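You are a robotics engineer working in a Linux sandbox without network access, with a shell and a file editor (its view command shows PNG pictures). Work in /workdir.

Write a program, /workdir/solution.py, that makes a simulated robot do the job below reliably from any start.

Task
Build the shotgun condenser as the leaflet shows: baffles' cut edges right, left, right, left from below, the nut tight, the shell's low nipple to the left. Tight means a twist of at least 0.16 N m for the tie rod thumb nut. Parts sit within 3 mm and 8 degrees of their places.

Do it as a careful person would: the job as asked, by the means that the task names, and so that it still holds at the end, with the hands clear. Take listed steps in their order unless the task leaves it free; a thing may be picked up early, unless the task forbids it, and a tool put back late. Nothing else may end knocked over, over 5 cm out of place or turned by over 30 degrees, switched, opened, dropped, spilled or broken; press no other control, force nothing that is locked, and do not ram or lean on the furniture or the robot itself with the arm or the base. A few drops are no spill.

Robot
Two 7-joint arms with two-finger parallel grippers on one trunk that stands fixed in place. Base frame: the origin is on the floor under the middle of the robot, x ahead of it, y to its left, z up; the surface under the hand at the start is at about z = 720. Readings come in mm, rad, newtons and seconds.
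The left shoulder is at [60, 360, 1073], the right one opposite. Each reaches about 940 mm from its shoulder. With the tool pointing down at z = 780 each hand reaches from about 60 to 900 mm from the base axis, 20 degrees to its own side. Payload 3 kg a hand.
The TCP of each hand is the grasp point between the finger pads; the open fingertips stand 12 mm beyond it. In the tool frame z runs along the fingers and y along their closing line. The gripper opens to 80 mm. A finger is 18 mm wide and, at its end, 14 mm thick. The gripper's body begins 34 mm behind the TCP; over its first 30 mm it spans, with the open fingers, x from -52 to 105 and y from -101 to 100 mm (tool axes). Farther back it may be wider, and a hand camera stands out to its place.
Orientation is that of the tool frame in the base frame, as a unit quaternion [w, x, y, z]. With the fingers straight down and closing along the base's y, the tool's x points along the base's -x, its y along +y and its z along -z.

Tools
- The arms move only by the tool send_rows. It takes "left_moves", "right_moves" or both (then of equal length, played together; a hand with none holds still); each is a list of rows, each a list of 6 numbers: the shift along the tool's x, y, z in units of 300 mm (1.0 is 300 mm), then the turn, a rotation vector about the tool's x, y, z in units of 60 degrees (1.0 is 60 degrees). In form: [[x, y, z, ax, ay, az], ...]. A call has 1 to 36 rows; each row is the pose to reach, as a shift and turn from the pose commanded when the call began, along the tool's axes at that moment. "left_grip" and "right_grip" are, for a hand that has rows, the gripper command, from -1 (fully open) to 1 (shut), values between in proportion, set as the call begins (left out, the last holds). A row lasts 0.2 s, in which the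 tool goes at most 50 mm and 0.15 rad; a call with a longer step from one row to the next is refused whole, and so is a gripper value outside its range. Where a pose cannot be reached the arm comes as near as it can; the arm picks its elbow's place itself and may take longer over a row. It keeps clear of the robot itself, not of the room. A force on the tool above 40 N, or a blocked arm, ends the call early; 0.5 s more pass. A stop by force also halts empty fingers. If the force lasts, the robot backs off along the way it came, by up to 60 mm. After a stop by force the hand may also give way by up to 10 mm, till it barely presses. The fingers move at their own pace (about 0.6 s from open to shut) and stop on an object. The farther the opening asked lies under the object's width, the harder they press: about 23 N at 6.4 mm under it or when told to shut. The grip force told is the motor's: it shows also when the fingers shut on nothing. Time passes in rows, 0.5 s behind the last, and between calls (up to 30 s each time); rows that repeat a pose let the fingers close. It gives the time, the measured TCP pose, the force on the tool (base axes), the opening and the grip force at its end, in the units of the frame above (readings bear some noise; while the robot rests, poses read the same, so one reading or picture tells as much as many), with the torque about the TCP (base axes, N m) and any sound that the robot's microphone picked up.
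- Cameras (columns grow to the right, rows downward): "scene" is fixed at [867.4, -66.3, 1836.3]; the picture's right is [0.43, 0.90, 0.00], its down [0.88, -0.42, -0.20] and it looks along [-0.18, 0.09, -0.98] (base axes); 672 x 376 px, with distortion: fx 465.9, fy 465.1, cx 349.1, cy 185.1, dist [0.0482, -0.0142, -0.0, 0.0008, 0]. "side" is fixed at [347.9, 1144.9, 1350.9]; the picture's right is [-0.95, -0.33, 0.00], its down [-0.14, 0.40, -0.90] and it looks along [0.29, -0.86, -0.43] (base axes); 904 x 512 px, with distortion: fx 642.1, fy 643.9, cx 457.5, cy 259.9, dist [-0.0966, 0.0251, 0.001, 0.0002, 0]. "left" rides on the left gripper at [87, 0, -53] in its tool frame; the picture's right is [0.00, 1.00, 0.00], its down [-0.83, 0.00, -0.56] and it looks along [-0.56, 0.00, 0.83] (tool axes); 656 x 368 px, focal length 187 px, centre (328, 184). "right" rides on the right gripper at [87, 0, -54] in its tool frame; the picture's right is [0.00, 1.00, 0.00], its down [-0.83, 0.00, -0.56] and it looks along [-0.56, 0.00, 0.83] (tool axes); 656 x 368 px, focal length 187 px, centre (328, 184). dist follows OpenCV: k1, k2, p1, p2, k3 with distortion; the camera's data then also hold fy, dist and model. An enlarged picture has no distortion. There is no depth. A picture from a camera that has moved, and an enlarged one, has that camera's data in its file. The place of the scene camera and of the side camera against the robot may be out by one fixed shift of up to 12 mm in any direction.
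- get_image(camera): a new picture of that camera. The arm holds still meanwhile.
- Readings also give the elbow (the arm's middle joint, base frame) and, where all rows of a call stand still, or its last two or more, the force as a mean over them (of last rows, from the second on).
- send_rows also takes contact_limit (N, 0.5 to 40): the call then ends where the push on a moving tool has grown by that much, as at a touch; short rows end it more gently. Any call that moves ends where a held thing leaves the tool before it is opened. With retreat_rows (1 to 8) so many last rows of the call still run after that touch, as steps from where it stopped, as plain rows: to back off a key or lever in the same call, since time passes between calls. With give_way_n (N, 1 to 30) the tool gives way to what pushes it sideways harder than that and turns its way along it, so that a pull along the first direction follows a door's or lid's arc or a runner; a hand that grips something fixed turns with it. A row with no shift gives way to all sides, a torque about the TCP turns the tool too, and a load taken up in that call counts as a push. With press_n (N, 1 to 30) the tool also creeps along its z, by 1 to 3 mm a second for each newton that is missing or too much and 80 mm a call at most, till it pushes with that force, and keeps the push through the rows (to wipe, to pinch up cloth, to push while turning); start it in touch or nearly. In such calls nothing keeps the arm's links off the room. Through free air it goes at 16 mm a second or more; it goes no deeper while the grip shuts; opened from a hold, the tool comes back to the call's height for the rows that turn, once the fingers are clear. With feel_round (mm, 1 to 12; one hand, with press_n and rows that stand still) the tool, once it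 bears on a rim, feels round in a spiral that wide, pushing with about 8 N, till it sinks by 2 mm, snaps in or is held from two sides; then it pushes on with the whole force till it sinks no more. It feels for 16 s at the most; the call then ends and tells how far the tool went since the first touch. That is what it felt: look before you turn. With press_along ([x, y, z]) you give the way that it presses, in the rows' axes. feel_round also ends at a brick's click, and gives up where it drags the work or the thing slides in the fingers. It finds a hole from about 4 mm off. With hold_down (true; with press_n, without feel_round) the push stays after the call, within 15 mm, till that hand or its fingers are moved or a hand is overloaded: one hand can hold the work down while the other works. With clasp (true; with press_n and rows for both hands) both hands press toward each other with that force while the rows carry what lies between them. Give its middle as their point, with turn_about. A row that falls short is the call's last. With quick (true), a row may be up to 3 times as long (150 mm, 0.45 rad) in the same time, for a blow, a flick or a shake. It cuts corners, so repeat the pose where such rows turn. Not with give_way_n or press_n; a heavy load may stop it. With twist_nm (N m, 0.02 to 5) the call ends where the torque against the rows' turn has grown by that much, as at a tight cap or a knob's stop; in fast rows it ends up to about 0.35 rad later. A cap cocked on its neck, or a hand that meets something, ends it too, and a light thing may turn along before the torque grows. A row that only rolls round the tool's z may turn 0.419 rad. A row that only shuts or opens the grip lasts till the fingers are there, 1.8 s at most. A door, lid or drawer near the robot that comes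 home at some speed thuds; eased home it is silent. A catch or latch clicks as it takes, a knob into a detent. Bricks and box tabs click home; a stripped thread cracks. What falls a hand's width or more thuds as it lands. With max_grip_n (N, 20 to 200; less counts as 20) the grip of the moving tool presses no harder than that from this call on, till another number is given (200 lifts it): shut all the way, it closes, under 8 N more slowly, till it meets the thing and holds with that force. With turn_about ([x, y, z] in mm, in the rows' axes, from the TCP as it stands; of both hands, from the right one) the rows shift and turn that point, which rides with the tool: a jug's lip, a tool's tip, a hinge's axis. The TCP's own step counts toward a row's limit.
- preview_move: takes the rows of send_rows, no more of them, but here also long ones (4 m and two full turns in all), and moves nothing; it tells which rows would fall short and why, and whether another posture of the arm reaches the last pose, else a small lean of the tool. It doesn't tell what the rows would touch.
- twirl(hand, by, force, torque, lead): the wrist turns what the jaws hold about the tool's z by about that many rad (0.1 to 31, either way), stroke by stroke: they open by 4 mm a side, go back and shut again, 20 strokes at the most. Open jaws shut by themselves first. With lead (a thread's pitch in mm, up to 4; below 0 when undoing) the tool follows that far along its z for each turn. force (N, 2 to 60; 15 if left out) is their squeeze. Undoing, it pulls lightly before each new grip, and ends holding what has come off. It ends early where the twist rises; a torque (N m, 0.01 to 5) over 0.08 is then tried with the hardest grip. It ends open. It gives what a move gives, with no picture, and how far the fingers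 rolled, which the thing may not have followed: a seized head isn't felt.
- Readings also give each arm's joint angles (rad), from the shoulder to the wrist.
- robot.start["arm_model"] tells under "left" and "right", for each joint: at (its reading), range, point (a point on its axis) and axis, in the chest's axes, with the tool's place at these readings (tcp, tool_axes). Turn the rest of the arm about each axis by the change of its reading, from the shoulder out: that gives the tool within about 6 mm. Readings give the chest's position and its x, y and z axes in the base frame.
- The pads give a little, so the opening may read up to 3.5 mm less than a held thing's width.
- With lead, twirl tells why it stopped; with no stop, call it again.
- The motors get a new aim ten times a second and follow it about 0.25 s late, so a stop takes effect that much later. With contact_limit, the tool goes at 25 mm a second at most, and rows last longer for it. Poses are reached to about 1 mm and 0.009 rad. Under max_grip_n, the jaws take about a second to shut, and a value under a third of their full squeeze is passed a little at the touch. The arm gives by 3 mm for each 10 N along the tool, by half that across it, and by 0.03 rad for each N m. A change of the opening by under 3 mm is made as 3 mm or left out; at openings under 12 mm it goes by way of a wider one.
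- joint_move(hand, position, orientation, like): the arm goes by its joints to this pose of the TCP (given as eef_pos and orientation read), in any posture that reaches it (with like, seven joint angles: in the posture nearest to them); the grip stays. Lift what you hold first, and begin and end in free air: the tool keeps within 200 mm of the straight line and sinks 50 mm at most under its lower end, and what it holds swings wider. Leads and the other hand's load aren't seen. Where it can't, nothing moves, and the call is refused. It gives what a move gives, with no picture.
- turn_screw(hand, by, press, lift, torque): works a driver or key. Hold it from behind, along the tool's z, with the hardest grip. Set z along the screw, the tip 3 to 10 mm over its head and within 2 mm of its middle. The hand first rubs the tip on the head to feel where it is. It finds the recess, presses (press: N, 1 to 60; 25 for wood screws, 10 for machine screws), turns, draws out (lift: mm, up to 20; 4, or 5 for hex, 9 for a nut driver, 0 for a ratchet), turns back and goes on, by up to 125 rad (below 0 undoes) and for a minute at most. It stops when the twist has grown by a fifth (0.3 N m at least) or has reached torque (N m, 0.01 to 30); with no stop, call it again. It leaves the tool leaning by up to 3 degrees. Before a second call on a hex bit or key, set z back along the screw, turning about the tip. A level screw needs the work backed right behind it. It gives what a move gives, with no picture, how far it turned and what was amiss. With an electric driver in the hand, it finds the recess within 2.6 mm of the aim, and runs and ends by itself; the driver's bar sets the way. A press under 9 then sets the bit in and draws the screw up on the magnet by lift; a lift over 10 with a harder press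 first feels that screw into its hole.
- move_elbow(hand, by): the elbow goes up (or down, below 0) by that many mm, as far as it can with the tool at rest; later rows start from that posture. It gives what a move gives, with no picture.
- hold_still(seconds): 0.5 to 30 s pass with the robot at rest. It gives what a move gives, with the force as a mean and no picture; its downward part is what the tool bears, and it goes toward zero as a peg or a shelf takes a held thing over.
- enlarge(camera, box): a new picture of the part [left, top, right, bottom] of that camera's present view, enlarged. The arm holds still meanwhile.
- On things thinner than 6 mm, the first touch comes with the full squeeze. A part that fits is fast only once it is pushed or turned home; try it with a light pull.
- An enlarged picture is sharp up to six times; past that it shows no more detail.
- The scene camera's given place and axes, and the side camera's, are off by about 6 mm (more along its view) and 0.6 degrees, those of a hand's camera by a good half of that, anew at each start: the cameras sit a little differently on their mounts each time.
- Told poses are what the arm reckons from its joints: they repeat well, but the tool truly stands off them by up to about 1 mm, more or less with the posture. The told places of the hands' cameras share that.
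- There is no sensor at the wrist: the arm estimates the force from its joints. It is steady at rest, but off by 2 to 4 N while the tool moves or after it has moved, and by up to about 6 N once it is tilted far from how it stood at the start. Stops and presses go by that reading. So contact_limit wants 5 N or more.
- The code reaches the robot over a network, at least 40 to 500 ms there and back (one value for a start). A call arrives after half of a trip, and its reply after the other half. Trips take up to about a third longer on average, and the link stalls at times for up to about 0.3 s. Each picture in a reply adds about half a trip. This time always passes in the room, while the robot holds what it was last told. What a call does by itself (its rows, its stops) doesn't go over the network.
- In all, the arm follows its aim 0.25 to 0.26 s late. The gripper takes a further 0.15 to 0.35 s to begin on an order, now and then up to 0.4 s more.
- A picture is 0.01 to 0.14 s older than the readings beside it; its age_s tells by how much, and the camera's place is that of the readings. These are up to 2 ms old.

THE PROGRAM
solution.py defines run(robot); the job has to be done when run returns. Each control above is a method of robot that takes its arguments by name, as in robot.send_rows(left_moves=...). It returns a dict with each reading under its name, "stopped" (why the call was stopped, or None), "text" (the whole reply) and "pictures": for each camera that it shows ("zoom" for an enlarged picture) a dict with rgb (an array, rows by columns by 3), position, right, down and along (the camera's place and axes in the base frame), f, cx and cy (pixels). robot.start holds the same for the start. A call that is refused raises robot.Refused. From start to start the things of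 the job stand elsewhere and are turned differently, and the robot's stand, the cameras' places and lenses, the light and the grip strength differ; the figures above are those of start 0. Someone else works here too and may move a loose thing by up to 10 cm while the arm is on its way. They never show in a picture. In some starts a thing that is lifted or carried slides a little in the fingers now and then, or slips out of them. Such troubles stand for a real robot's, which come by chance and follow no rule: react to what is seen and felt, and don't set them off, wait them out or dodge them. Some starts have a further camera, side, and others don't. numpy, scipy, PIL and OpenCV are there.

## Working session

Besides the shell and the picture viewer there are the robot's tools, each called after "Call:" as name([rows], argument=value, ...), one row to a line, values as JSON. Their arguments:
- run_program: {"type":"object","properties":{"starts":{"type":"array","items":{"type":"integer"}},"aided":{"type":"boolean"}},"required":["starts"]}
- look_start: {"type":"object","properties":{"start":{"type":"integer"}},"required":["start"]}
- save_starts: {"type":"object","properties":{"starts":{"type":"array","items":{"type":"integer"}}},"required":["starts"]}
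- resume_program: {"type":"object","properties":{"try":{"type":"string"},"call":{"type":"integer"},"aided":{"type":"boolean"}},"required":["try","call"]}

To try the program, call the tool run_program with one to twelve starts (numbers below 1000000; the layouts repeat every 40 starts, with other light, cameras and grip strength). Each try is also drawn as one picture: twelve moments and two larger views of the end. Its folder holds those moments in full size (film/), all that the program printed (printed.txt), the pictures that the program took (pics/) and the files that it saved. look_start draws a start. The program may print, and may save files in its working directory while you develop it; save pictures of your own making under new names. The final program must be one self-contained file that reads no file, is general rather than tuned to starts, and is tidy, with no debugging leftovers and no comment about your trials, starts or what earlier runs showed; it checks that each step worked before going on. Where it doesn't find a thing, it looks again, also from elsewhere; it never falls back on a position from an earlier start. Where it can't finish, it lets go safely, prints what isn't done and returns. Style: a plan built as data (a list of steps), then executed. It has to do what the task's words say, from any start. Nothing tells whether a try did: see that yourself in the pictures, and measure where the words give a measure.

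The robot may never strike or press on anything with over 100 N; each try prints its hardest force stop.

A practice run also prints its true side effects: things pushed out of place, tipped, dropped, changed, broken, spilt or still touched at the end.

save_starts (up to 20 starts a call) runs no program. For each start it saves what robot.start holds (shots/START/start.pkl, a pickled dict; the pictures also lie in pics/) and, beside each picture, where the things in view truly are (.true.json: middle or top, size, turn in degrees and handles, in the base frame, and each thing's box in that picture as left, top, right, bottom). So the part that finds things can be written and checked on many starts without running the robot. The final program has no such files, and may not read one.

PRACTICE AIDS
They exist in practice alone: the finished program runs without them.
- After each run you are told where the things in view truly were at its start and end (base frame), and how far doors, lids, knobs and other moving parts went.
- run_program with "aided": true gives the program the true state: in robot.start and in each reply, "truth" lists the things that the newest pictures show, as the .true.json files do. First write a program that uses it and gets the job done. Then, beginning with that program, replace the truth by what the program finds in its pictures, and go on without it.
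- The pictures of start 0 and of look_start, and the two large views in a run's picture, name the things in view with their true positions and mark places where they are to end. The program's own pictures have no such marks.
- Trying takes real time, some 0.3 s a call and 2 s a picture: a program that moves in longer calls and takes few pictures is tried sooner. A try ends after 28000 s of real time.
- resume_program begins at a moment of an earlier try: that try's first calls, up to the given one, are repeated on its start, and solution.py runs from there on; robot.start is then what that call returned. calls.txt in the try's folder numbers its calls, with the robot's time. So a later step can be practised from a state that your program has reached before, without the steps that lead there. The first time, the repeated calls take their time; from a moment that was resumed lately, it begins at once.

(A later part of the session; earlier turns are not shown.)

View /workdir/v/a.png

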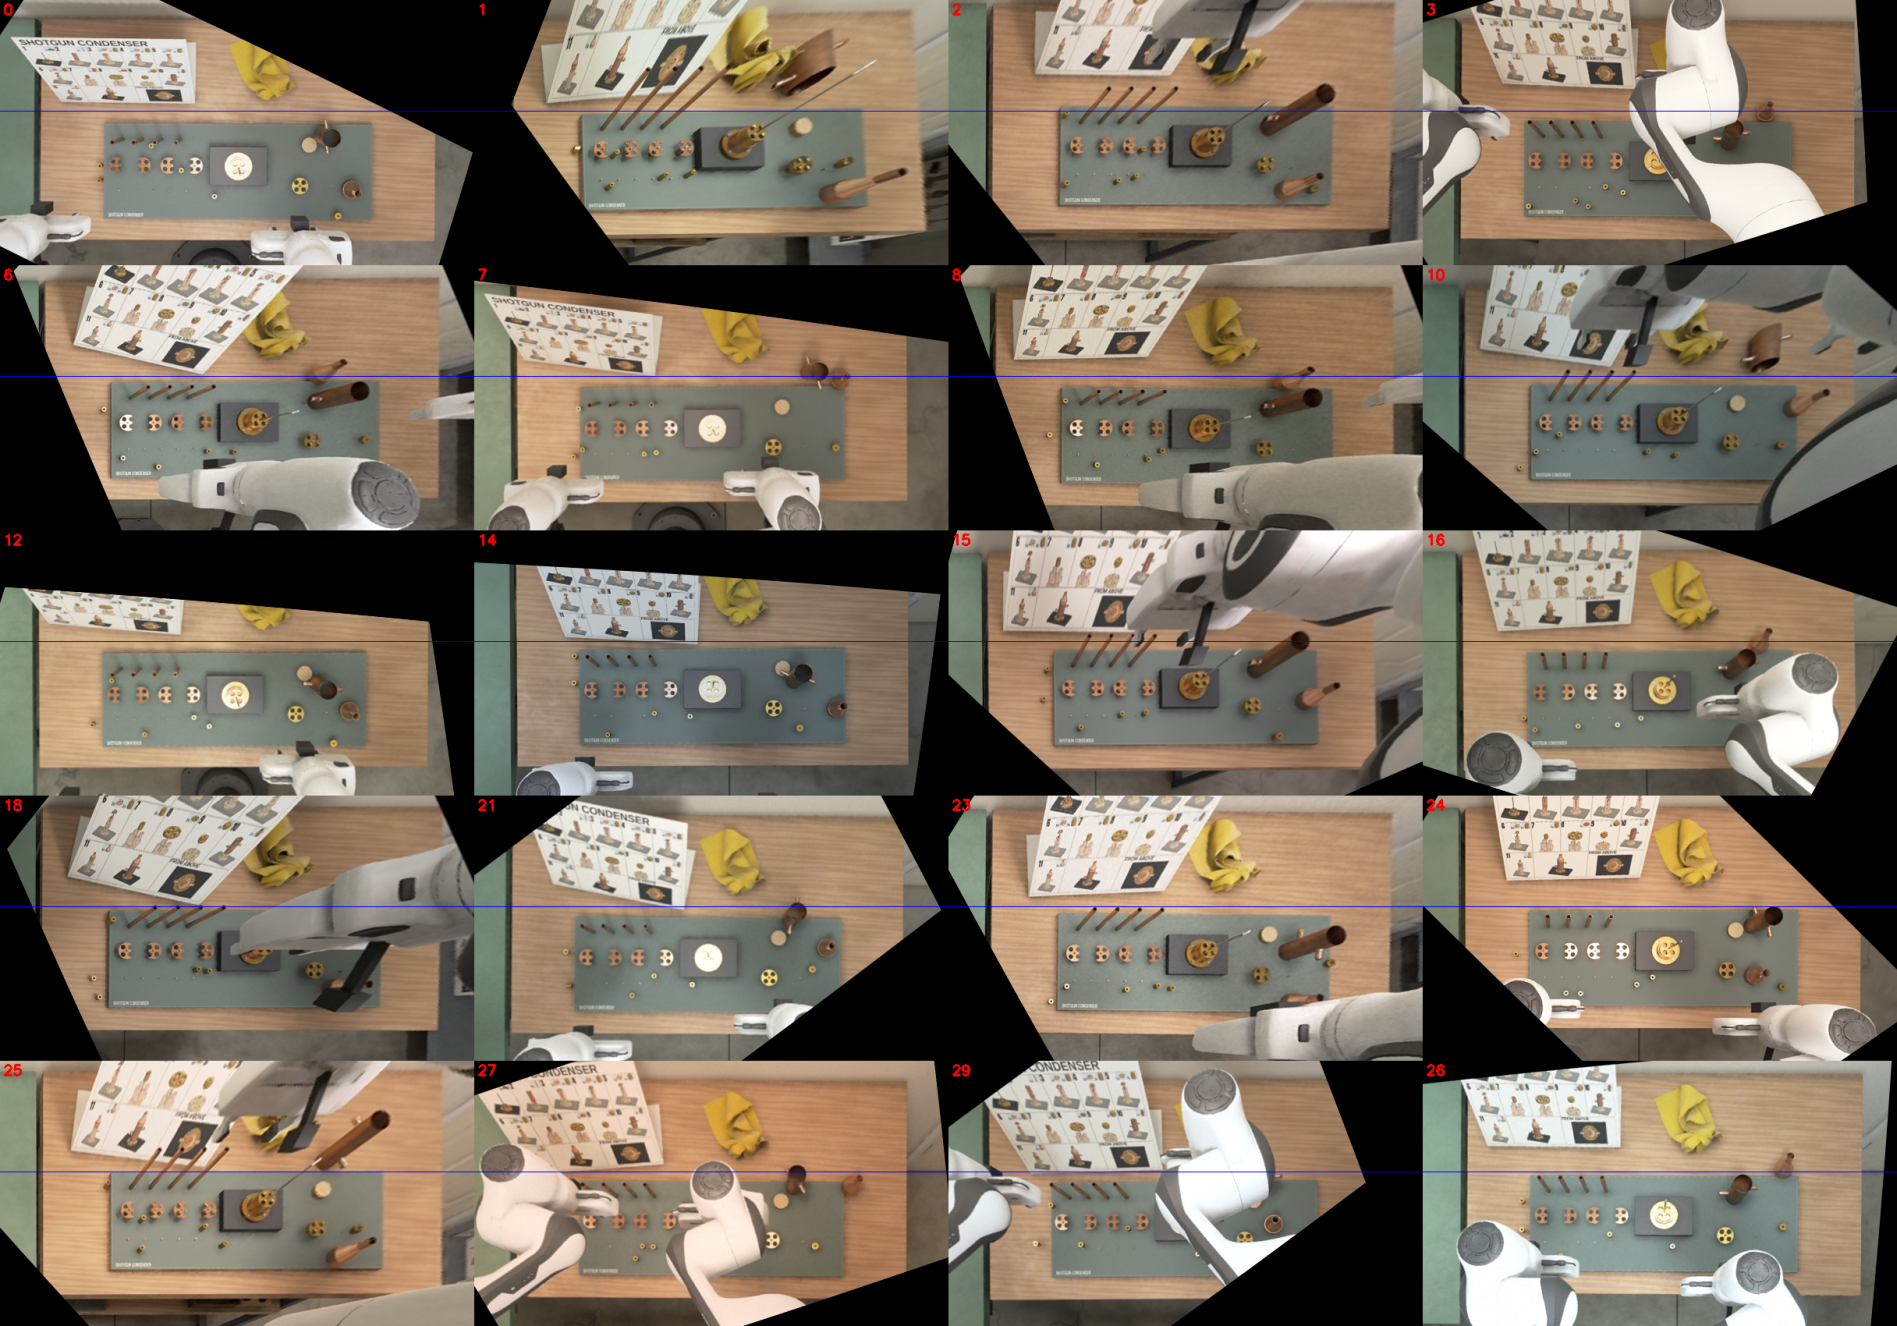

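```bash
cd /workdir && wc -l src/*.py && cat src/10_geometry.py src/20_kit.py src/30_vision.py
```

```text
  250 src/10_geometry.py
  202 src/20_kit.py
  185 src/30_vision.py
  132 src/35_finding.py
  149 src/40_hand.py
  239 src/50_holds.py
  183 src/60_bench.py
  253 src/70_work.py
  147 src/80_plan.py
   59 src/base0.py
   66 src/dev_log.py
   28 src/exp_survey.py
 1893 total
"""Builds the shotgun condenser.

The hand cameras are calibrated on the condenser's base. Every part is then found by matching
its edges, taken, measured in the fingers against the base, put on and checked in a picture.
Lengths are in mm, angles in degrees unless a name says otherwise, poses are 4 x 4 matrices.
"""
import functools
import itertools
from dataclasses import dataclass, replace

import cv2
import numpy as np
from scipy.spatial.transform import Rotation

# ---------------------------------------------------------------- poses

X, Y, Z = np.eye(3)
DOWN = np.diag([-1.0, 1.0, -1.0, 1.0])


def shift(x=0.0, y=0.0, z=0.0):
    pose = np.eye(4)
    pose[:3, 3] = x, y, z
    return pose


def turn(axis, degrees):
    pose = np.eye(4)
    pose[:3, :3] = Rotation.from_rotvec(np.multiply(axis, degrees), degrees=True).as_matrix()
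    return pose


def inverse(pose):
    return np.linalg.inv(pose)


def apply(pose, points):
    return np.asarray(points, float) @ pose[:3, :3].T + pose[:3, 3]


def unit(vectors):
    return vectors / (np.linalg.norm(vectors, axis=-1, keepdims=True) + 1e-12)


def rotation_of(pose):
    """The pose's turn as a rotation vector."""
    return Rotation.from_matrix(pose[:3, :3]).as_rotvec(degrees=True)


def twist(vector):
    """The pose of a shift and a rotation vector."""
    return shift(*vector[:3]) @ turn(vector[3:], 1.0)


def about(point, motion):
    """The motion, carried out about a point."""
    return shift(*point) @ motion @ shift(*-np.asarray(point))


def raised(pose, height):
    return shift(z=height) @ pose


def apart(a, b):
    """The distance and the angle between two poses."""
    change = inverse(a) @ b
    return np.linalg.norm(change[:3, 3]), np.degrees(np.arccos(np.clip((change[:3, :3].trace() - 1) / 2, -1, 1)))


def angle_between(a, b):
    return np.degrees(np.arccos(np.clip(unit(a) @ unit(b), -1, 1)))


def bearing(vector):
    return np.degrees(np.arctan2(vector[1], vector[0]))


def wrap(degrees, middle=0.0, period=360.0):
    return (degrees - middle + period / 2) % period - period / 2 + middle


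def tool_turn(yaw, pitch=0.0, roll=0.0):
    """Fingers down; a positive pitch points them away from the hand's camera."""
    return turn(Z, yaw) @ turn(X, roll) @ turn(Y, -pitch) @ DOWN


def tool_angles(pose):
    """The yaw, pitch and roll of tool_turn."""
    return np.degrees([np.arctan2(-pose[0, 1], pose[1, 1]), np.arctan2(-pose[2, 0], -pose[2, 2]),
                       np.arcsin(np.clip(pose[2, 1], -1, 1))])


# ---------------------------------------------------------------- shapes

class Solids:
    """Boxes and cylinders, each given as (pose of its middle, half sizes, is round)."""

    def __init__(self, members):
        self.members = list(members)
        self.poses = np.array([m[0] for m in self.members]).reshape(-1, 4, 4)
        self.halves = np.array([m[1] for m in self.members], float).reshape(-1, 1, 3)
        self.round = np.array([m[2] for m in self.members], bool).reshape(-1, 1)

    def __add__(self, other):
        return Solids(self.members + other.members)

    def at(self, pose):
        return Solids((pose @ p, half, is_round) for p, half, is_round in self.members)

    def near(self, point, distance):
        return Solids(itertools.compress(self.members, self.distances(np.array([point]))[:, 0] < distance))

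    def local(self, points):
        return (points[None] - self.poses[:, None, :3, 3]) @ self.poses[:, :3, :3]

    def distances(self, points):
        local = self.local(points)
        over = np.abs(local) - self.halves
        radial = np.hypot(local[..., 0], local[..., 1]) - self.halves[..., 0]
        over[..., 0] = np.where(self.round, radial, over[..., 0])
        over[..., 1] = np.where(self.round, -1e3, over[..., 1])
        outside = np.linalg.norm(np.maximum(over, 0), axis=-1)
        return outside + np.minimum(over.max(-1), 0)

    def distance(self, points):
        """The least distance of the points from the solids, below zero inside one."""
        return self.distances(points).min(initial=1e3)

    def hide(self, points, eye):
        """Which of the points a solid hides from the eye."""
        start = self.local(points)
        way = self.local(eye[None]) - start + 1e-9
        half = self.halves - 0.25
        ends = np.stack([(-half - start) / way, (half - start) / way])
        enter, leave = ends.min(0).max(-1), ends.max(0).min(-1)
        a = (way[..., :2] ** 2).sum(-1)
        b = (way[..., :2] * start[..., :2]).sum(-1)
        root = np.sqrt(np.maximum(b * b - a * ((start[..., :2] ** 2).sum(-1) - half[..., 0] ** 2), 0))
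        enter = np.where(self.round, np.maximum(enter, (-b - root) / a), enter)
        leave = np.where(self.round, np.minimum(leave, (-b + root) / a), leave)
        return (np.maximum(enter, 0) < np.minimum(leave, 1)).any(0)


class Shape:
    """A rigid thing: its sharp edges, its round walls, its solids and points on its surface."""

    def __init__(self):
        self.edges = np.zeros((0, 2, 3))
        self.walls = []
        self.solids = Solids([])
        self.cloud = np.zeros((0, 3))

    def joined(self, other, pose=np.eye(4)):
        both = Shape()
        both.edges = self.edges
        both.add_edge(apply(pose, other.edges[:, 0]), other.edges[:, 1] @ pose[:3, :3].T)
        both.walls = self.walls + [(apply(pose, a), apply(pose, b), ra, rb) for a, b, ra, rb in other.walls]
        both.solids = self.solids + other.solids.at(pose)
        both.cloud = np.concatenate([self.cloud, apply(pose, other.cloud)])
        return both

    def near(self, point, distance):
        """The solids and surface points about a place."""
        piece = Shape()
        piece.solids = self.solids.near(point, distance)
        piece.cloud = self.cloud[np.linalg.norm(self.cloud - point, axis=1) < distance]
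        return piece

    def clearance(self, other, pose):
        """The gap to another shape that stands at the pose."""
        return min(self.solids.distance(apply(pose, other.cloud)),
                   other.solids.distance(apply(inverse(pose), self.cloud)))

    @staticmethod
    def circle(radius, z, count):
        angles = (np.arange(count) + 0.5) * 2 * np.pi / count
        out = np.stack([np.cos(angles), np.sin(angles), np.zeros(count)], 1)
        return radius * out + z * Z, np.cross(Z, out)

    def add_edge(self, points, tangents):
        self.edges = np.concatenate([self.edges, np.stack([points, tangents], 1)])
        return self

    def ring(self, radius, z, on=np.eye(4)):
        points, tangents = self.circle(radius, z, int(20 + 2 * radius))
        return self.add_edge(apply(on, points), tangents @ on[:3, :3].T)

    def line(self, a, b):
        way = np.subtract(b, a, dtype=float)
        count = int(4 + np.linalg.norm(way) / 6)
        points = np.add(a, np.linspace(0.1, 0.9, count)[:, None] * way)
        return self.add_edge(points, np.tile(unit(way), (count, 1)))

    def keep_edges(self, test):
        self.edges = self.edges[test(self.edges[:, 0])]
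        return self

    def barrel(self, z0, z1, r0, r1=None, on=np.eye(4), outlined=True, bevel=0.0):
        """A cylinder, or a cone's frustum, along z; bevelled ends hide nothing."""
        r1 = r0 if r1 is None else r1
        if outlined:
            self.walls.append((apply(on, z0 * Z), apply(on, z1 * Z), r0, r1))
        count = 1 if r0 == r1 else 5
        heights, radii = np.linspace(z0 + bevel, z1 - bevel, count + 1), np.linspace(r0, r1, count + 1)
        for k in range(count):
            radius, half = radii[k:k + 2].min(), (heights[k + 1] - heights[k]) / 2
            self.solids += Solids([(on @ shift(z=heights[k] + half), (radius, radius, half), True)])
        for t in np.linspace(0, 1, int(2 + (z1 - z0) / 12)):
            radius = r0 + t * (r1 - r0)
            points = self.circle(radius, z0 + t * (z1 - z0), int(6 + 1.2 * radius))[0]
            self.cloud = np.concatenate([self.cloud, apply(on, points)])
        return self

    def box(self, xs, ys, zs, on=np.eye(4), spacing=20.0):
        low, high = np.sort([xs, ys, zs], axis=1).T.astype(float)
        self.solids += Solids([(on @ shift(*(low + high) / 2), (high - low) / 2, False)])
        if spacing:
            steps = [np.linspace(a, b, int(2 + (b - a) / spacing)) for a, b in zip(low, high)]
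            grid = np.stack(np.meshgrid(*steps), -1).reshape(-1, 3)
            on_edge = ((grid == low) | (grid == high)).sum(1) >= 2
            self.cloud = np.concatenate([self.cloud, apply(on, grid[on_edge])])
        return self

    def outline(self, pose, eye, blockers=None):
        """Points and tangents of the edges that show from the eye, well clear of the blockers' own."""
        eye_local = apply(inverse(pose), eye)
        pieces = [self.edges]
        for a, b, ra, rb in self.walls:
            length = np.linalg.norm(b - a)
            axis = (b - a) / length
            height = (eye_local - a) @ axis
            out = eye_local - a - height * axis
            cosine = (ra + (rb - ra) * height / length) / (np.linalg.norm(out) + 1e-9)
            if abs(cosine) > 0.9:
                continue
            t = np.linspace(0.08, 0.92, int(5 + length / 4))[:, None]
            for side in (-1, 1):
                rim = cosine * unit(out) + side * np.sqrt(1 - cosine ** 2) * np.cross(axis, unit(out))
                way = b + rb * rim - a - ra * rim
                pieces.append(np.stack([a + ra * rim + t * way, np.tile(unit(way), (len(t), 1))], 1))
        edges = np.concatenate(pieces)
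        edges = edges[~self.solids.hide(edges[:, 0], eye_local)]
        points, tangents = apply(pose, edges[:, 0]), edges[:, 1] @ pose[:3, :3].T
        if blockers is not None:
            aside = 0.8 * unit(np.cross(Z, eye - points))
            shown = ~(blockers.hide(points + aside, eye) | blockers.hide(points - aside, eye))
            points, tangents = points[shown], tangents[shown]
        return points, tangents


# ---------------------------------------------------------------- the kit
# A part's origin is the middle of its underside as built. The station's origin is where the
# tie rod's axis meets the mat's top.

HOLES = [(11, 11), (11, -11), (-11, -11), (-11, 11)]
TABLE_Z, PLATE_Z, SEAT_Z, PLUG_Z, ROD_TIP_Z = -12.0, 16.0, 36.0, 48.0, 151.5
TUBE_LENGTH, SHELL_LENGTH, SPACER_HEIGHT, BAFFLE_THICKNESS, SHEET_THICKNESS = 103.0, 103.1, 15.0, 2.5, 6.0
TUBE_TOP_Z, CUT_Y = SEAT_Z + TUBE_LENGTH, 13.5
MAT_X, MAT_Y = (-171, 131), (-422, 422)
TUBE_PEGS = [(80, y) for y in (180, 240, 300, 360)]
BAFFLE_PINS = [(0, y) for y in (135, 215, 295, 375)]
SPACER_PEGS = [(-80, y) for y in (165, 215, 265, 315, 365)]
SHEET_PIN, NUT_PEG, SHELL_DISC = (-60, -190), (-60, -290), (65, -220)
PIN_SEAT_Z = 12.0


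def base_shape():
    shape = Shape().box((-60, 60), (-90, 90), (0, PLATE_Z))
    corners = [(-59.3, -89.3), (59.3, -89.3), (59.3, 89.3), (-59.3, 89.3)]
    for a, b in zip(corners, corners[1:] + corners[:1]):
        shape.line((*a, PLATE_Z), (*b, PLATE_Z))
    for z0, z1, radius in ((PLATE_Z, 22, 42), (22, SEAT_Z, 28.5), (SEAT_Z, PLUG_Z, 25)):
        shape.barrel(z0, z1, radius).ring(radius, z0).ring(radius, z1)
    for hole in HOLES:
        shape.ring(7.45, PLUG_Z, shift(*hole))
    return shape.barrel(PLUG_Z, ROD_TIP_Z, 2.42)


def tube_shape():
    shape = Shape().barrel(0, TUBE_LENGTH, 6.35, bevel=1.5)
    return shape.ring(5.85, 0).ring(5.85, TUBE_LENGTH).ring(5.35, TUBE_LENGTH)


def tube_tops_shape():
    shape = Shape()
    for hole in HOLES:
        shape.ring(5.85, 0, shift(*hole)).ring(5.35, 0, shift(*hole))
    return shape


def spacer_shape():
    shape = Shape().barrel(0, SPACER_HEIGHT, 7.2)
    for z in (0, SPACER_HEIGHT):
        shape.ring(7.2, z).ring(3.85, z)
    return shape


def baffle_shape():
    top = BAFFLE_THICKNESS
    shape = Shape().barrel(0, top, 24.85, outlined=False).ring(24.85, 0).ring(24.85, top).ring(3.55, top)
    for hole in HOLES:
        shape.ring(7.27, top, shift(*hole))
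    shape.keep_edges(lambda points: points[:, 1] < CUT_Y - 0.5)
    shape.cloud = shape.cloud[shape.cloud[:, 1] < CUT_Y]
    return shape.line((-4.2, CUT_Y, top), (4.2, CUT_Y, top))


def sheet_shape():
    top = SHEET_THICKNESS
    shape = Shape().barrel(0, top, 24.85, outlined=False).ring(24.85, 0).ring(24.85, top).ring(3.9, top)
    for hole in HOLES:
        shape.ring(7.65, top, shift(*hole))
    return shape


def nut_shape():
    shape = Shape().barrel(0, 5, 7.5, outlined=False).barrel(5, 14.2, 11.7).barrel(13, 15, 10.7, outlined=False)
    for radius, z in ((2.9, 0), (3.7, 0), (7.5, 0), (7.5, 5), (11.7, 5.1), (10.72, 15), (2.9, 15)):
        shape.ring(radius, z)
    return shape


def shell_shape(nipples=True):
    """The low nipple points along +y."""
    shape = Shape().barrel(0, SHELL_LENGTH, 27, bevel=0.3).ring(26.85, 0).ring(26.85, SHELL_LENGTH)
    for z, side in ((29.8, 1), (SHELL_LENGTH - 29.8, -1)) if nipples else ():
        on = shift(z=z) @ turn(X, -90 * side)
        shape.barrel(28, 45.3, 6.35, on=on).barrel(45.3, 52.3, 7.25, 5.65, on=on)
        shape.ring(7.25, 45.3, on).ring(5.65, 52.3, on)
    return shape


def cone_shape():
    shape = Shape().barrel(0, 17.9, 28.5).barrel(17.9, 48, 25.8, 11.3).barrel(48, 68.1, 11.3)
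    return shape.ring(28.5, 0).ring(28.5, 17.9).ring(11.3, 48).ring(11.3, 68.1).ring(10.07, 68.1)


def fixtures_shape():
    """The table and its neighbour, the mat with its pegs, and the room that the leaflet's easel may take."""
    shape = Shape().box((-800, 800), (-1200, 1200), (TABLE_Z - 60, TABLE_Z), spacing=None)
    shape.box((-800, 800), (590, 1200), (TABLE_Z - 60, 15), spacing=None)
    shape.box(MAT_X, MAT_Y, (TABLE_Z - 60, 0), spacing=None)
    posts = ([(p, 5.2, 25) for p in TUBE_PEGS] + [(p, 2.6, 8) for p in SPACER_PEGS]
             + [(p, 9, PIN_SEAT_Z) for p in BAFFLE_PINS + [SHEET_PIN]]
             + [(p, 2.6, 19) for p in BAFFLE_PINS + [SHEET_PIN]] + [(NUT_PEG, 2.2, 5), (SHELL_DISC, 23, 6)])
    for place, radius, height in posts:
        shape.barrel(0, height, radius, on=shift(*place))
    return shape.box((0, 30), (70, 700), (0, 300), on=shift(165, 0, TABLE_Z) @ turn(Y, 30), spacing=None)


@functools.lru_cache(maxsize=None)
def finger_shape(opening):
    """The fingers in the tool's frame."""
    shape = Shape()
    for side in (-1, 1):
        inner = side * opening / 2
        shape.box((-9, 9), (inner, inner + side * 14), (-7, 12), spacing=6)
        shape.box((-10, 10), (inner + side * 6, inner + side * 21), (-16, -7), spacing=10)
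        shape.box((-11, 11), (inner + side * 3, inner + side * 27), (-34, -16), spacing=10)
    return shape


def palm_shape():
    """The gripper's body, its camera and the wrist in the tool's frame, with some room to spare."""
    return (Shape().box((-25, 25), (-105, 105), (-105, -31)).box((-59, 35), (-27, 27), (-105, -48))
            .box((22, 117), (-23, 23), (-120, -52)).box((-65, 65), (-65, 65), (-270, -105), spacing=60))


def snag_shape(opening):
    """Where something must be that has stopped the fingertips."""
    shape = Shape()
    for side in (-1, 1):
        shape.box((-9, 9), (side * opening / 2, side * (opening / 2 + 14)), (12, 16))
    return shape


BASE, TUBE_TOPS, PALM = base_shape(), tube_tops_shape(), palm_shape()
GROUND = BASE.joined(fixtures_shape())


def resting(shape, pose):
    """The pose, raised or lowered till the shape's lowest point is on the mat's level."""
    return raised(pose, -apply(pose, shape.cloud)[:, 2].min())


@dataclass(eq=False)
class Kind:
    """A kind of part: how it looks, how it can lie and how it can be held."""
    name: str
    shape: Shape
    height: float
    width: float                    # between the fingers
    grips: tuple                    # where on its axis the pads can take it; the first is for building it in
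    attitudes: dict                 # for each tilt in which it can rest, the yaws that look different
    tolerance: float                # the step in which it is searched for
    lean: float = 18.0              # how far from level it may be let go, and still settle
    homes: tuple = ()               # its poses on the kit's pegs
    period: int = 0                 # the turn about its axis that leaves it the same; 0 for any
    flip: np.ndarray = None         # the axis of a half turn with which it may as well be built in
    spins: tuple = tuple(range(0, 360, 15))     # the tool's yaws at which it can be held
    plain: Shape = None             # its shape without the features on its side

    @property
    def middle(self):
        return self.height / 2 * Z

    def rests(self, tilts):
        """Its poses on the mat's level, with its middle over the origin."""
        return [resting(self.shape, turn(Z, yaw) @ turn(Y, tilt) @ shift(*-self.middle))
                for tilt in tilts for yaw in self.attitudes[tilt]]


TUBE = Kind("tube", tube_shape(), TUBE_LENGTH, 12.7, (97, 70, 51.5), {0: [0], 90: range(0, 180, 6)}, 2.0, lean=0,
            flip=X, homes=tuple(shift(*peg) for peg in TUBE_PEGS))
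SPACER = Kind("spacer", spacer_shape(), SPACER_HEIGHT, 14.4, (10,), {0: [0], 90: range(0, 180, 15)}, 1.2, flip=X)
BAFFLE = Kind("baffle", baffle_shape(), BAFFLE_THICKNESS, 49.7, (1,), {0: range(0, 360, 15)}, 1.5, period=360, flip=Y,
              homes=tuple(shift(*pin, PIN_SEAT_Z) @ turn(Z, 180 * k) for k, pin in enumerate(BAFFLE_PINS)),
              spins=(75, 90, 105, 255, 270, 285))
SHEET = Kind("tube sheet", sheet_shape(), SHEET_THICKNESS, 49.7, (4,), {0: range(0, 90, 15)}, 1.5, period=90, flip=X,
             homes=(shift(*SHEET_PIN, PIN_SEAT_Z),))
NUT = Kind("thumb nut", nut_shape(), 15.0, 23.0, (10,), {0: [0], 180: [0], 90: range(0, 360, 20)}, 1.2)
SHELL = Kind("shell", shell_shape(), SHELL_LENGTH, 54.4, (95, 51.5, 9), {0: [0], 90: range(-90, 90, 6)}, 2.0, lean=9,
             period=360, plain=shell_shape(nipples=False))
CONE = Kind("cone", cone_shape(), 68.0, 22.6, (60,), {0: [0], 16: range(0, 360, 45), 109: range(0, 360, 15)}, 2.0)


@dataclass(eq=False)
class Part:
    kind: Kind
    pose: np.ndarray

    @property
    def middle(self):
        return apply(self.pose, self.kind.middle)

    @property
    def cloud(self):
        return apply(self.pose, self.kind.shape.cloud)

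    @property
    def tilt(self):
        return angle_between(self.pose[:3, 2], Z)

    def poses(self):
        """Its pose, and the same turned over where that makes no difference."""
        if self.kind.flip is None:
            return [self.pose]
        return [self.pose, self.pose @ about(self.kind.middle, turn(self.kind.flip, 180))]


def with_parts(shape, parts):
    return functools.reduce(lambda whole, part: whole.joined(part.kind.shape, part.pose), parts, shape)
# ---------------------------------------------------------------- matching shapes to pictures

def told_pose(picture):
    """The camera's pose as the picture gives it."""
    u, _, vt = np.linalg.svd(np.array([picture["right"], picture["down"], picture["along"]], float).T)
    pose = shift(*picture["position"])
    pose[:3, :3] = u @ vt
    return pose


def pieced(tiles):
    """One picture of tiles that lie one above the other, their exposures evened out."""
    even = [tiles[0].astype(np.float32)]
    for tile in tiles[1:]:
        even.append(tile * np.median((even[-1][-2:].mean(0) + 1) / (tile[:2].mean(0) + 1), axis=0))
    whole = np.concatenate(even)
    return whole * np.mean(tiles) / whole.mean()


class View:
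    """A picture and its camera in the station's frame; mount corrects the camera's told pose."""

    def __init__(self, picture, station, mount, blockers=None):
        self.told = inverse(station) @ told_pose(picture)
        self.camera = self.told @ mount
        self.focal = picture["f"]
        self.centre = np.array([picture["cx"], picture["cy"]], float)
        self.image = cv2.GaussianBlur(picture["rgb"].astype(np.float32), (0, 0), 0.8)
        self.size = np.array(self.image.shape[1::-1])
        self.blockers = blockers
        self.fields = {}

    @property
    def eye(self):
        return self.camera[:3, 3]

    def local(self, points):
        return (np.asarray(points, float) - self.eye) @ self.camera[:3, :3]

    def project(self, points):
        local = self.local(points)
        return self.centre + self.focal * local[..., :2] / np.maximum(local[..., 2:], 1.0)

    def pixels_per_mm(self, point):
        return self.focal / max(self.local(point)[2], 20.0)

    def shows(self, pixels, margin=2):
        return ((pixels > margin) & (pixels < self.size - 1 - margin)).all(-1)

    def outline(self, shape, pose, blocked=True):
        """The shape's unhidden edge points, their pixels, and the edge's normals there."""
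        points, tangents = shape.outline(pose, self.eye, self.blockers if blocked else None)
        pixels = self.project(points)
        along = unit(self.project(points + 0.1 * tangents) - pixels)
        return points, pixels, along[:, ::-1] * (1, -1)

    def edge_field(self, scale):
        """Edge strength (0 to 1) and doubled edge angle as a complex picture, shrunk by scale."""
        if scale not in self.fields:
            image = cv2.resize(self.image, None, fx=1 / scale, fy=1 / scale, interpolation=cv2.INTER_AREA)
            if scale > 1:
                image = cv2.GaussianBlur(image, (0, 0), 0.6)
            slope = (cv2.Sobel(image, -1, 1, 0) + 1j * cv2.Sobel(image, -1, 0, 1)) / 8
            doubled = (slope * slope).sum(-1) / ((np.abs(slope) ** 2).sum(-1) + 16.0)
            self.fields[scale] = np.pad(doubled, 1).astype(np.complex64)
        return self.fields[scale]

    def agreement(self, shape, pose, offsets, tolerance, most_points):
        """How well the picture's edges follow the outline, for each offset of the pose."""
        points, _, normals = self.outline(shape, pose, blocked=np.ptp(offsets) < 40)
        if len(points) < 8:
            return np.zeros(len(offsets))
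        chosen = np.linspace(0, len(points) - 1, min(len(points), most_points)).astype(int)
        scale = int(np.clip(round(tolerance * self.pixels_per_mm(points.mean(0))), 1, 16))
        edge_field = self.edge_field(scale)
        local = (self.local(points[chosen])[None] + (offsets @ self.camera[:3, :3])[:, None]).astype(np.float32)
        zoom = np.float32(self.focal / scale) / np.maximum(local[..., 2], 1)
        origin = ((self.centre + 0.5) / scale + 1).astype(np.float32)
        columns = np.clip(local[..., 0] * zoom + origin[0], 0, edge_field.shape[1] - 1).astype(np.int32)
        rows = np.clip(local[..., 1] * zoom + origin[1], 0, edge_field.shape[0] - 1).astype(np.int32)
        expected = (normals[chosen, 0] - 1j * normals[chosen, 1]) ** 2
        return (edge_field[rows, columns] * expected.astype(np.complex64)).real.mean(1)

    def nearest_edges(self, pixels, normals, reach):
        """The signed distance along each normal to the likeliest edge, and a weight for it."""
        steps = np.arange(-reach - 1, reach + 1.01, 0.5)
        line = pixels[:, None] + normals[:, None] * steps[:, None]
        along = (normals[:, ::-1] * (1, -1))[:, None]
        colours = sum(cv2.remap(self.image, (line + k * along).astype(np.float32), None, cv2.INTER_LINEAR,
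                                borderMode=cv2.BORDER_REPLICATE) for k in (-1, 0, 1)) / 3
        slope = np.linalg.norm(colours[:, 2:] - colours[:, :-2], axis=2)
        before, here, after, steps = slope[:, :-2], slope[:, 1:-1], slope[:, 2:], steps[2:-2]
        merit = ((here >= after) & (here > before)) * np.minimum(here, 15) * np.exp(-(steps / reach) ** 2)
        best = np.arange(len(pixels)), merit.argmax(1)
        bend = np.minimum(before[best] - 2 * here[best] + after[best], -1e-6)
        distance = steps[best[1]] + np.clip(0.25 * (before[best] - after[best]) / bend, -0.5, 0.5)
        return distance, np.clip((here[best] - 1.5) / 5, 0, 1) * (merit[best] > 0)

    def constraints(self, shape, pose, reach_mm):
        """Edge points, how their pixels move across the edge per mm, their misses and weights."""
        points, pixels, normals = self.outline(shape, pose)
        shown = self.shows(pixels)
        if not shown.any():
            return np.zeros((0, 3)), np.zeros((0, 3)), np.zeros(0), np.zeros(0), np.zeros(0)
        points, pixels, normals = points[shown], pixels[shown], normals[shown]
        reach = float(np.clip(round(reach_mm * self.pixels_per_mm(points.mean(0))), 2, 24))
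        misses, weights = self.nearest_edges(pixels, normals, reach)
        depthwise = -((pixels - self.centre) * normals).sum(1, keepdims=True)
        slopes = np.hstack([self.focal * normals, depthwise]) / self.local(points)[:, 2:]
        return points, slopes @ self.camera[:3, :3].T, misses, weights, np.full(len(points), reach)


def motion_rows(points, slopes, pose):
    """How the edge pixels move with a twist in the pose's own axes."""
    axes = pose[:3, :3]
    return np.hstack([slopes @ axes, np.radians(np.cross(points - pose[:3, 3], slopes) @ axes)])


def robust_step(rows, misses, weights, reaches, spread, so_far):
    """The change that best explains the misses, held back by the prior's spread."""
    prior = 1 / np.maximum(spread, 1e-4) ** 2
    step = np.zeros(len(prior))
    for _ in range(6):
        trust = weights / (1 + (3 * (misses - rows @ step) / reaches) ** 2) ** 2
        step = np.linalg.solve((rows.T * trust) @ rows + np.diag(prior), (rows.T * trust) @ misses - prior * so_far)
    return step


def quality(views, shape, pose):
    """The share of the outline that the pictures bear out, from about 0 to 1."""
    return float(np.mean([v.agreement(shape, pose, np.zeros((1, 3)), 0.25, 999)[0] for v in views]))


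def refine(views, shape, pose, spread, pivot=None, reach=2.0):
    """Fits the pose to the edges; spread is its doubt as a twist about the pivot's axes."""
    pivot = pose if pivot is None else pivot
    relative, total = inverse(pivot) @ pose, np.zeros(6)
    for reach_mm in np.geomspace(reach, 0.35, 7):
        found = [v.constraints(shape, pivot @ relative, reach_mm) for v in views]
        points, slopes, *rest = map(np.concatenate, zip(*found))
        step = robust_step(motion_rows(points, slopes, pivot), *rest, np.array(spread, float), total)
        pivot, total = pivot @ twist(step), total + step
    return pivot @ relative


def search(views, shape, poses, offsets, tolerance, count=1, most_points=70):
    """The best matches among the poses, each tried at all offsets, as (score, pose)."""
    matches = []
    for pose in poses:
        scores = sum(v.agreement(shape, pose, offsets, tolerance, most_points) for v in views) / len(views)
        for _ in range(count):
            best = scores.argmax()
            matches.append((float(scores[best]), shift(*offsets[best]) @ pose))
            scores[np.linalg.norm(offsets - offsets[best], axis=1) < 5 * tolerance] = -1
    return sorted(matches, key=lambda match: -match[0])


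def grid(step, x=0.0, y=0.0, z=0.0):
    """Offsets within the given distances from zero."""
    axes = [step * np.arange(-int(size / step), int(size / step) + 1) for size in (x, y, z)]
    return np.stack(np.meshgrid(*axes), -1).reshape(-1, 3)


def calibrate(views, pose):
    """The base's pose and the camera's mount that together fit views from several sides."""
    spread = np.array([20, 20, 20, 0.1, 0.1, 5, 4, 4, 4, 0.5, 0.5, 0.5])
    mount, total = np.eye(4), np.zeros(12)
    seen = [search([v], BASE, [pose], grid(1.0, 14, 14), 1.0, most_points=200)[0][1] for v in views]
    for stage, reach_mm in enumerate((0, 0, 2.5, 2.0, 1.5, 1.0, 0.7, 0.5, 0.4, 0.4)):
        blocks = []
        for view, rough in zip(views, seen):
            points, slopes, misses, weights, reaches = view.constraints(BASE, pose, reach_mm)
            if stage < 2:
                view_shift = view.told @ inverse(view.camera) @ (pose[:3, 3].tolist() + [1])
                misses = slopes @ (view.camera[:3, :3] @ view.told[:3, :3].T @ (rough[:3, 3] - view_shift[:3]))
                weights, reaches = np.full(len(points), 0.005), np.full(len(points), 60.0)
            rows = np.hstack([motion_rows(points, slopes, pose), -motion_rows(points, slopes, view.camera)])
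            blocks.append((rows, misses, weights, reaches))
        step = robust_step(*map(np.concatenate, zip(*blocks)), spread, total)
        pose, mount, total = pose @ twist(step[:6]), mount @ twist(step[6:]), total + step
        for view in views:
            view.camera = view.told @ mount
    return pose, mount
```

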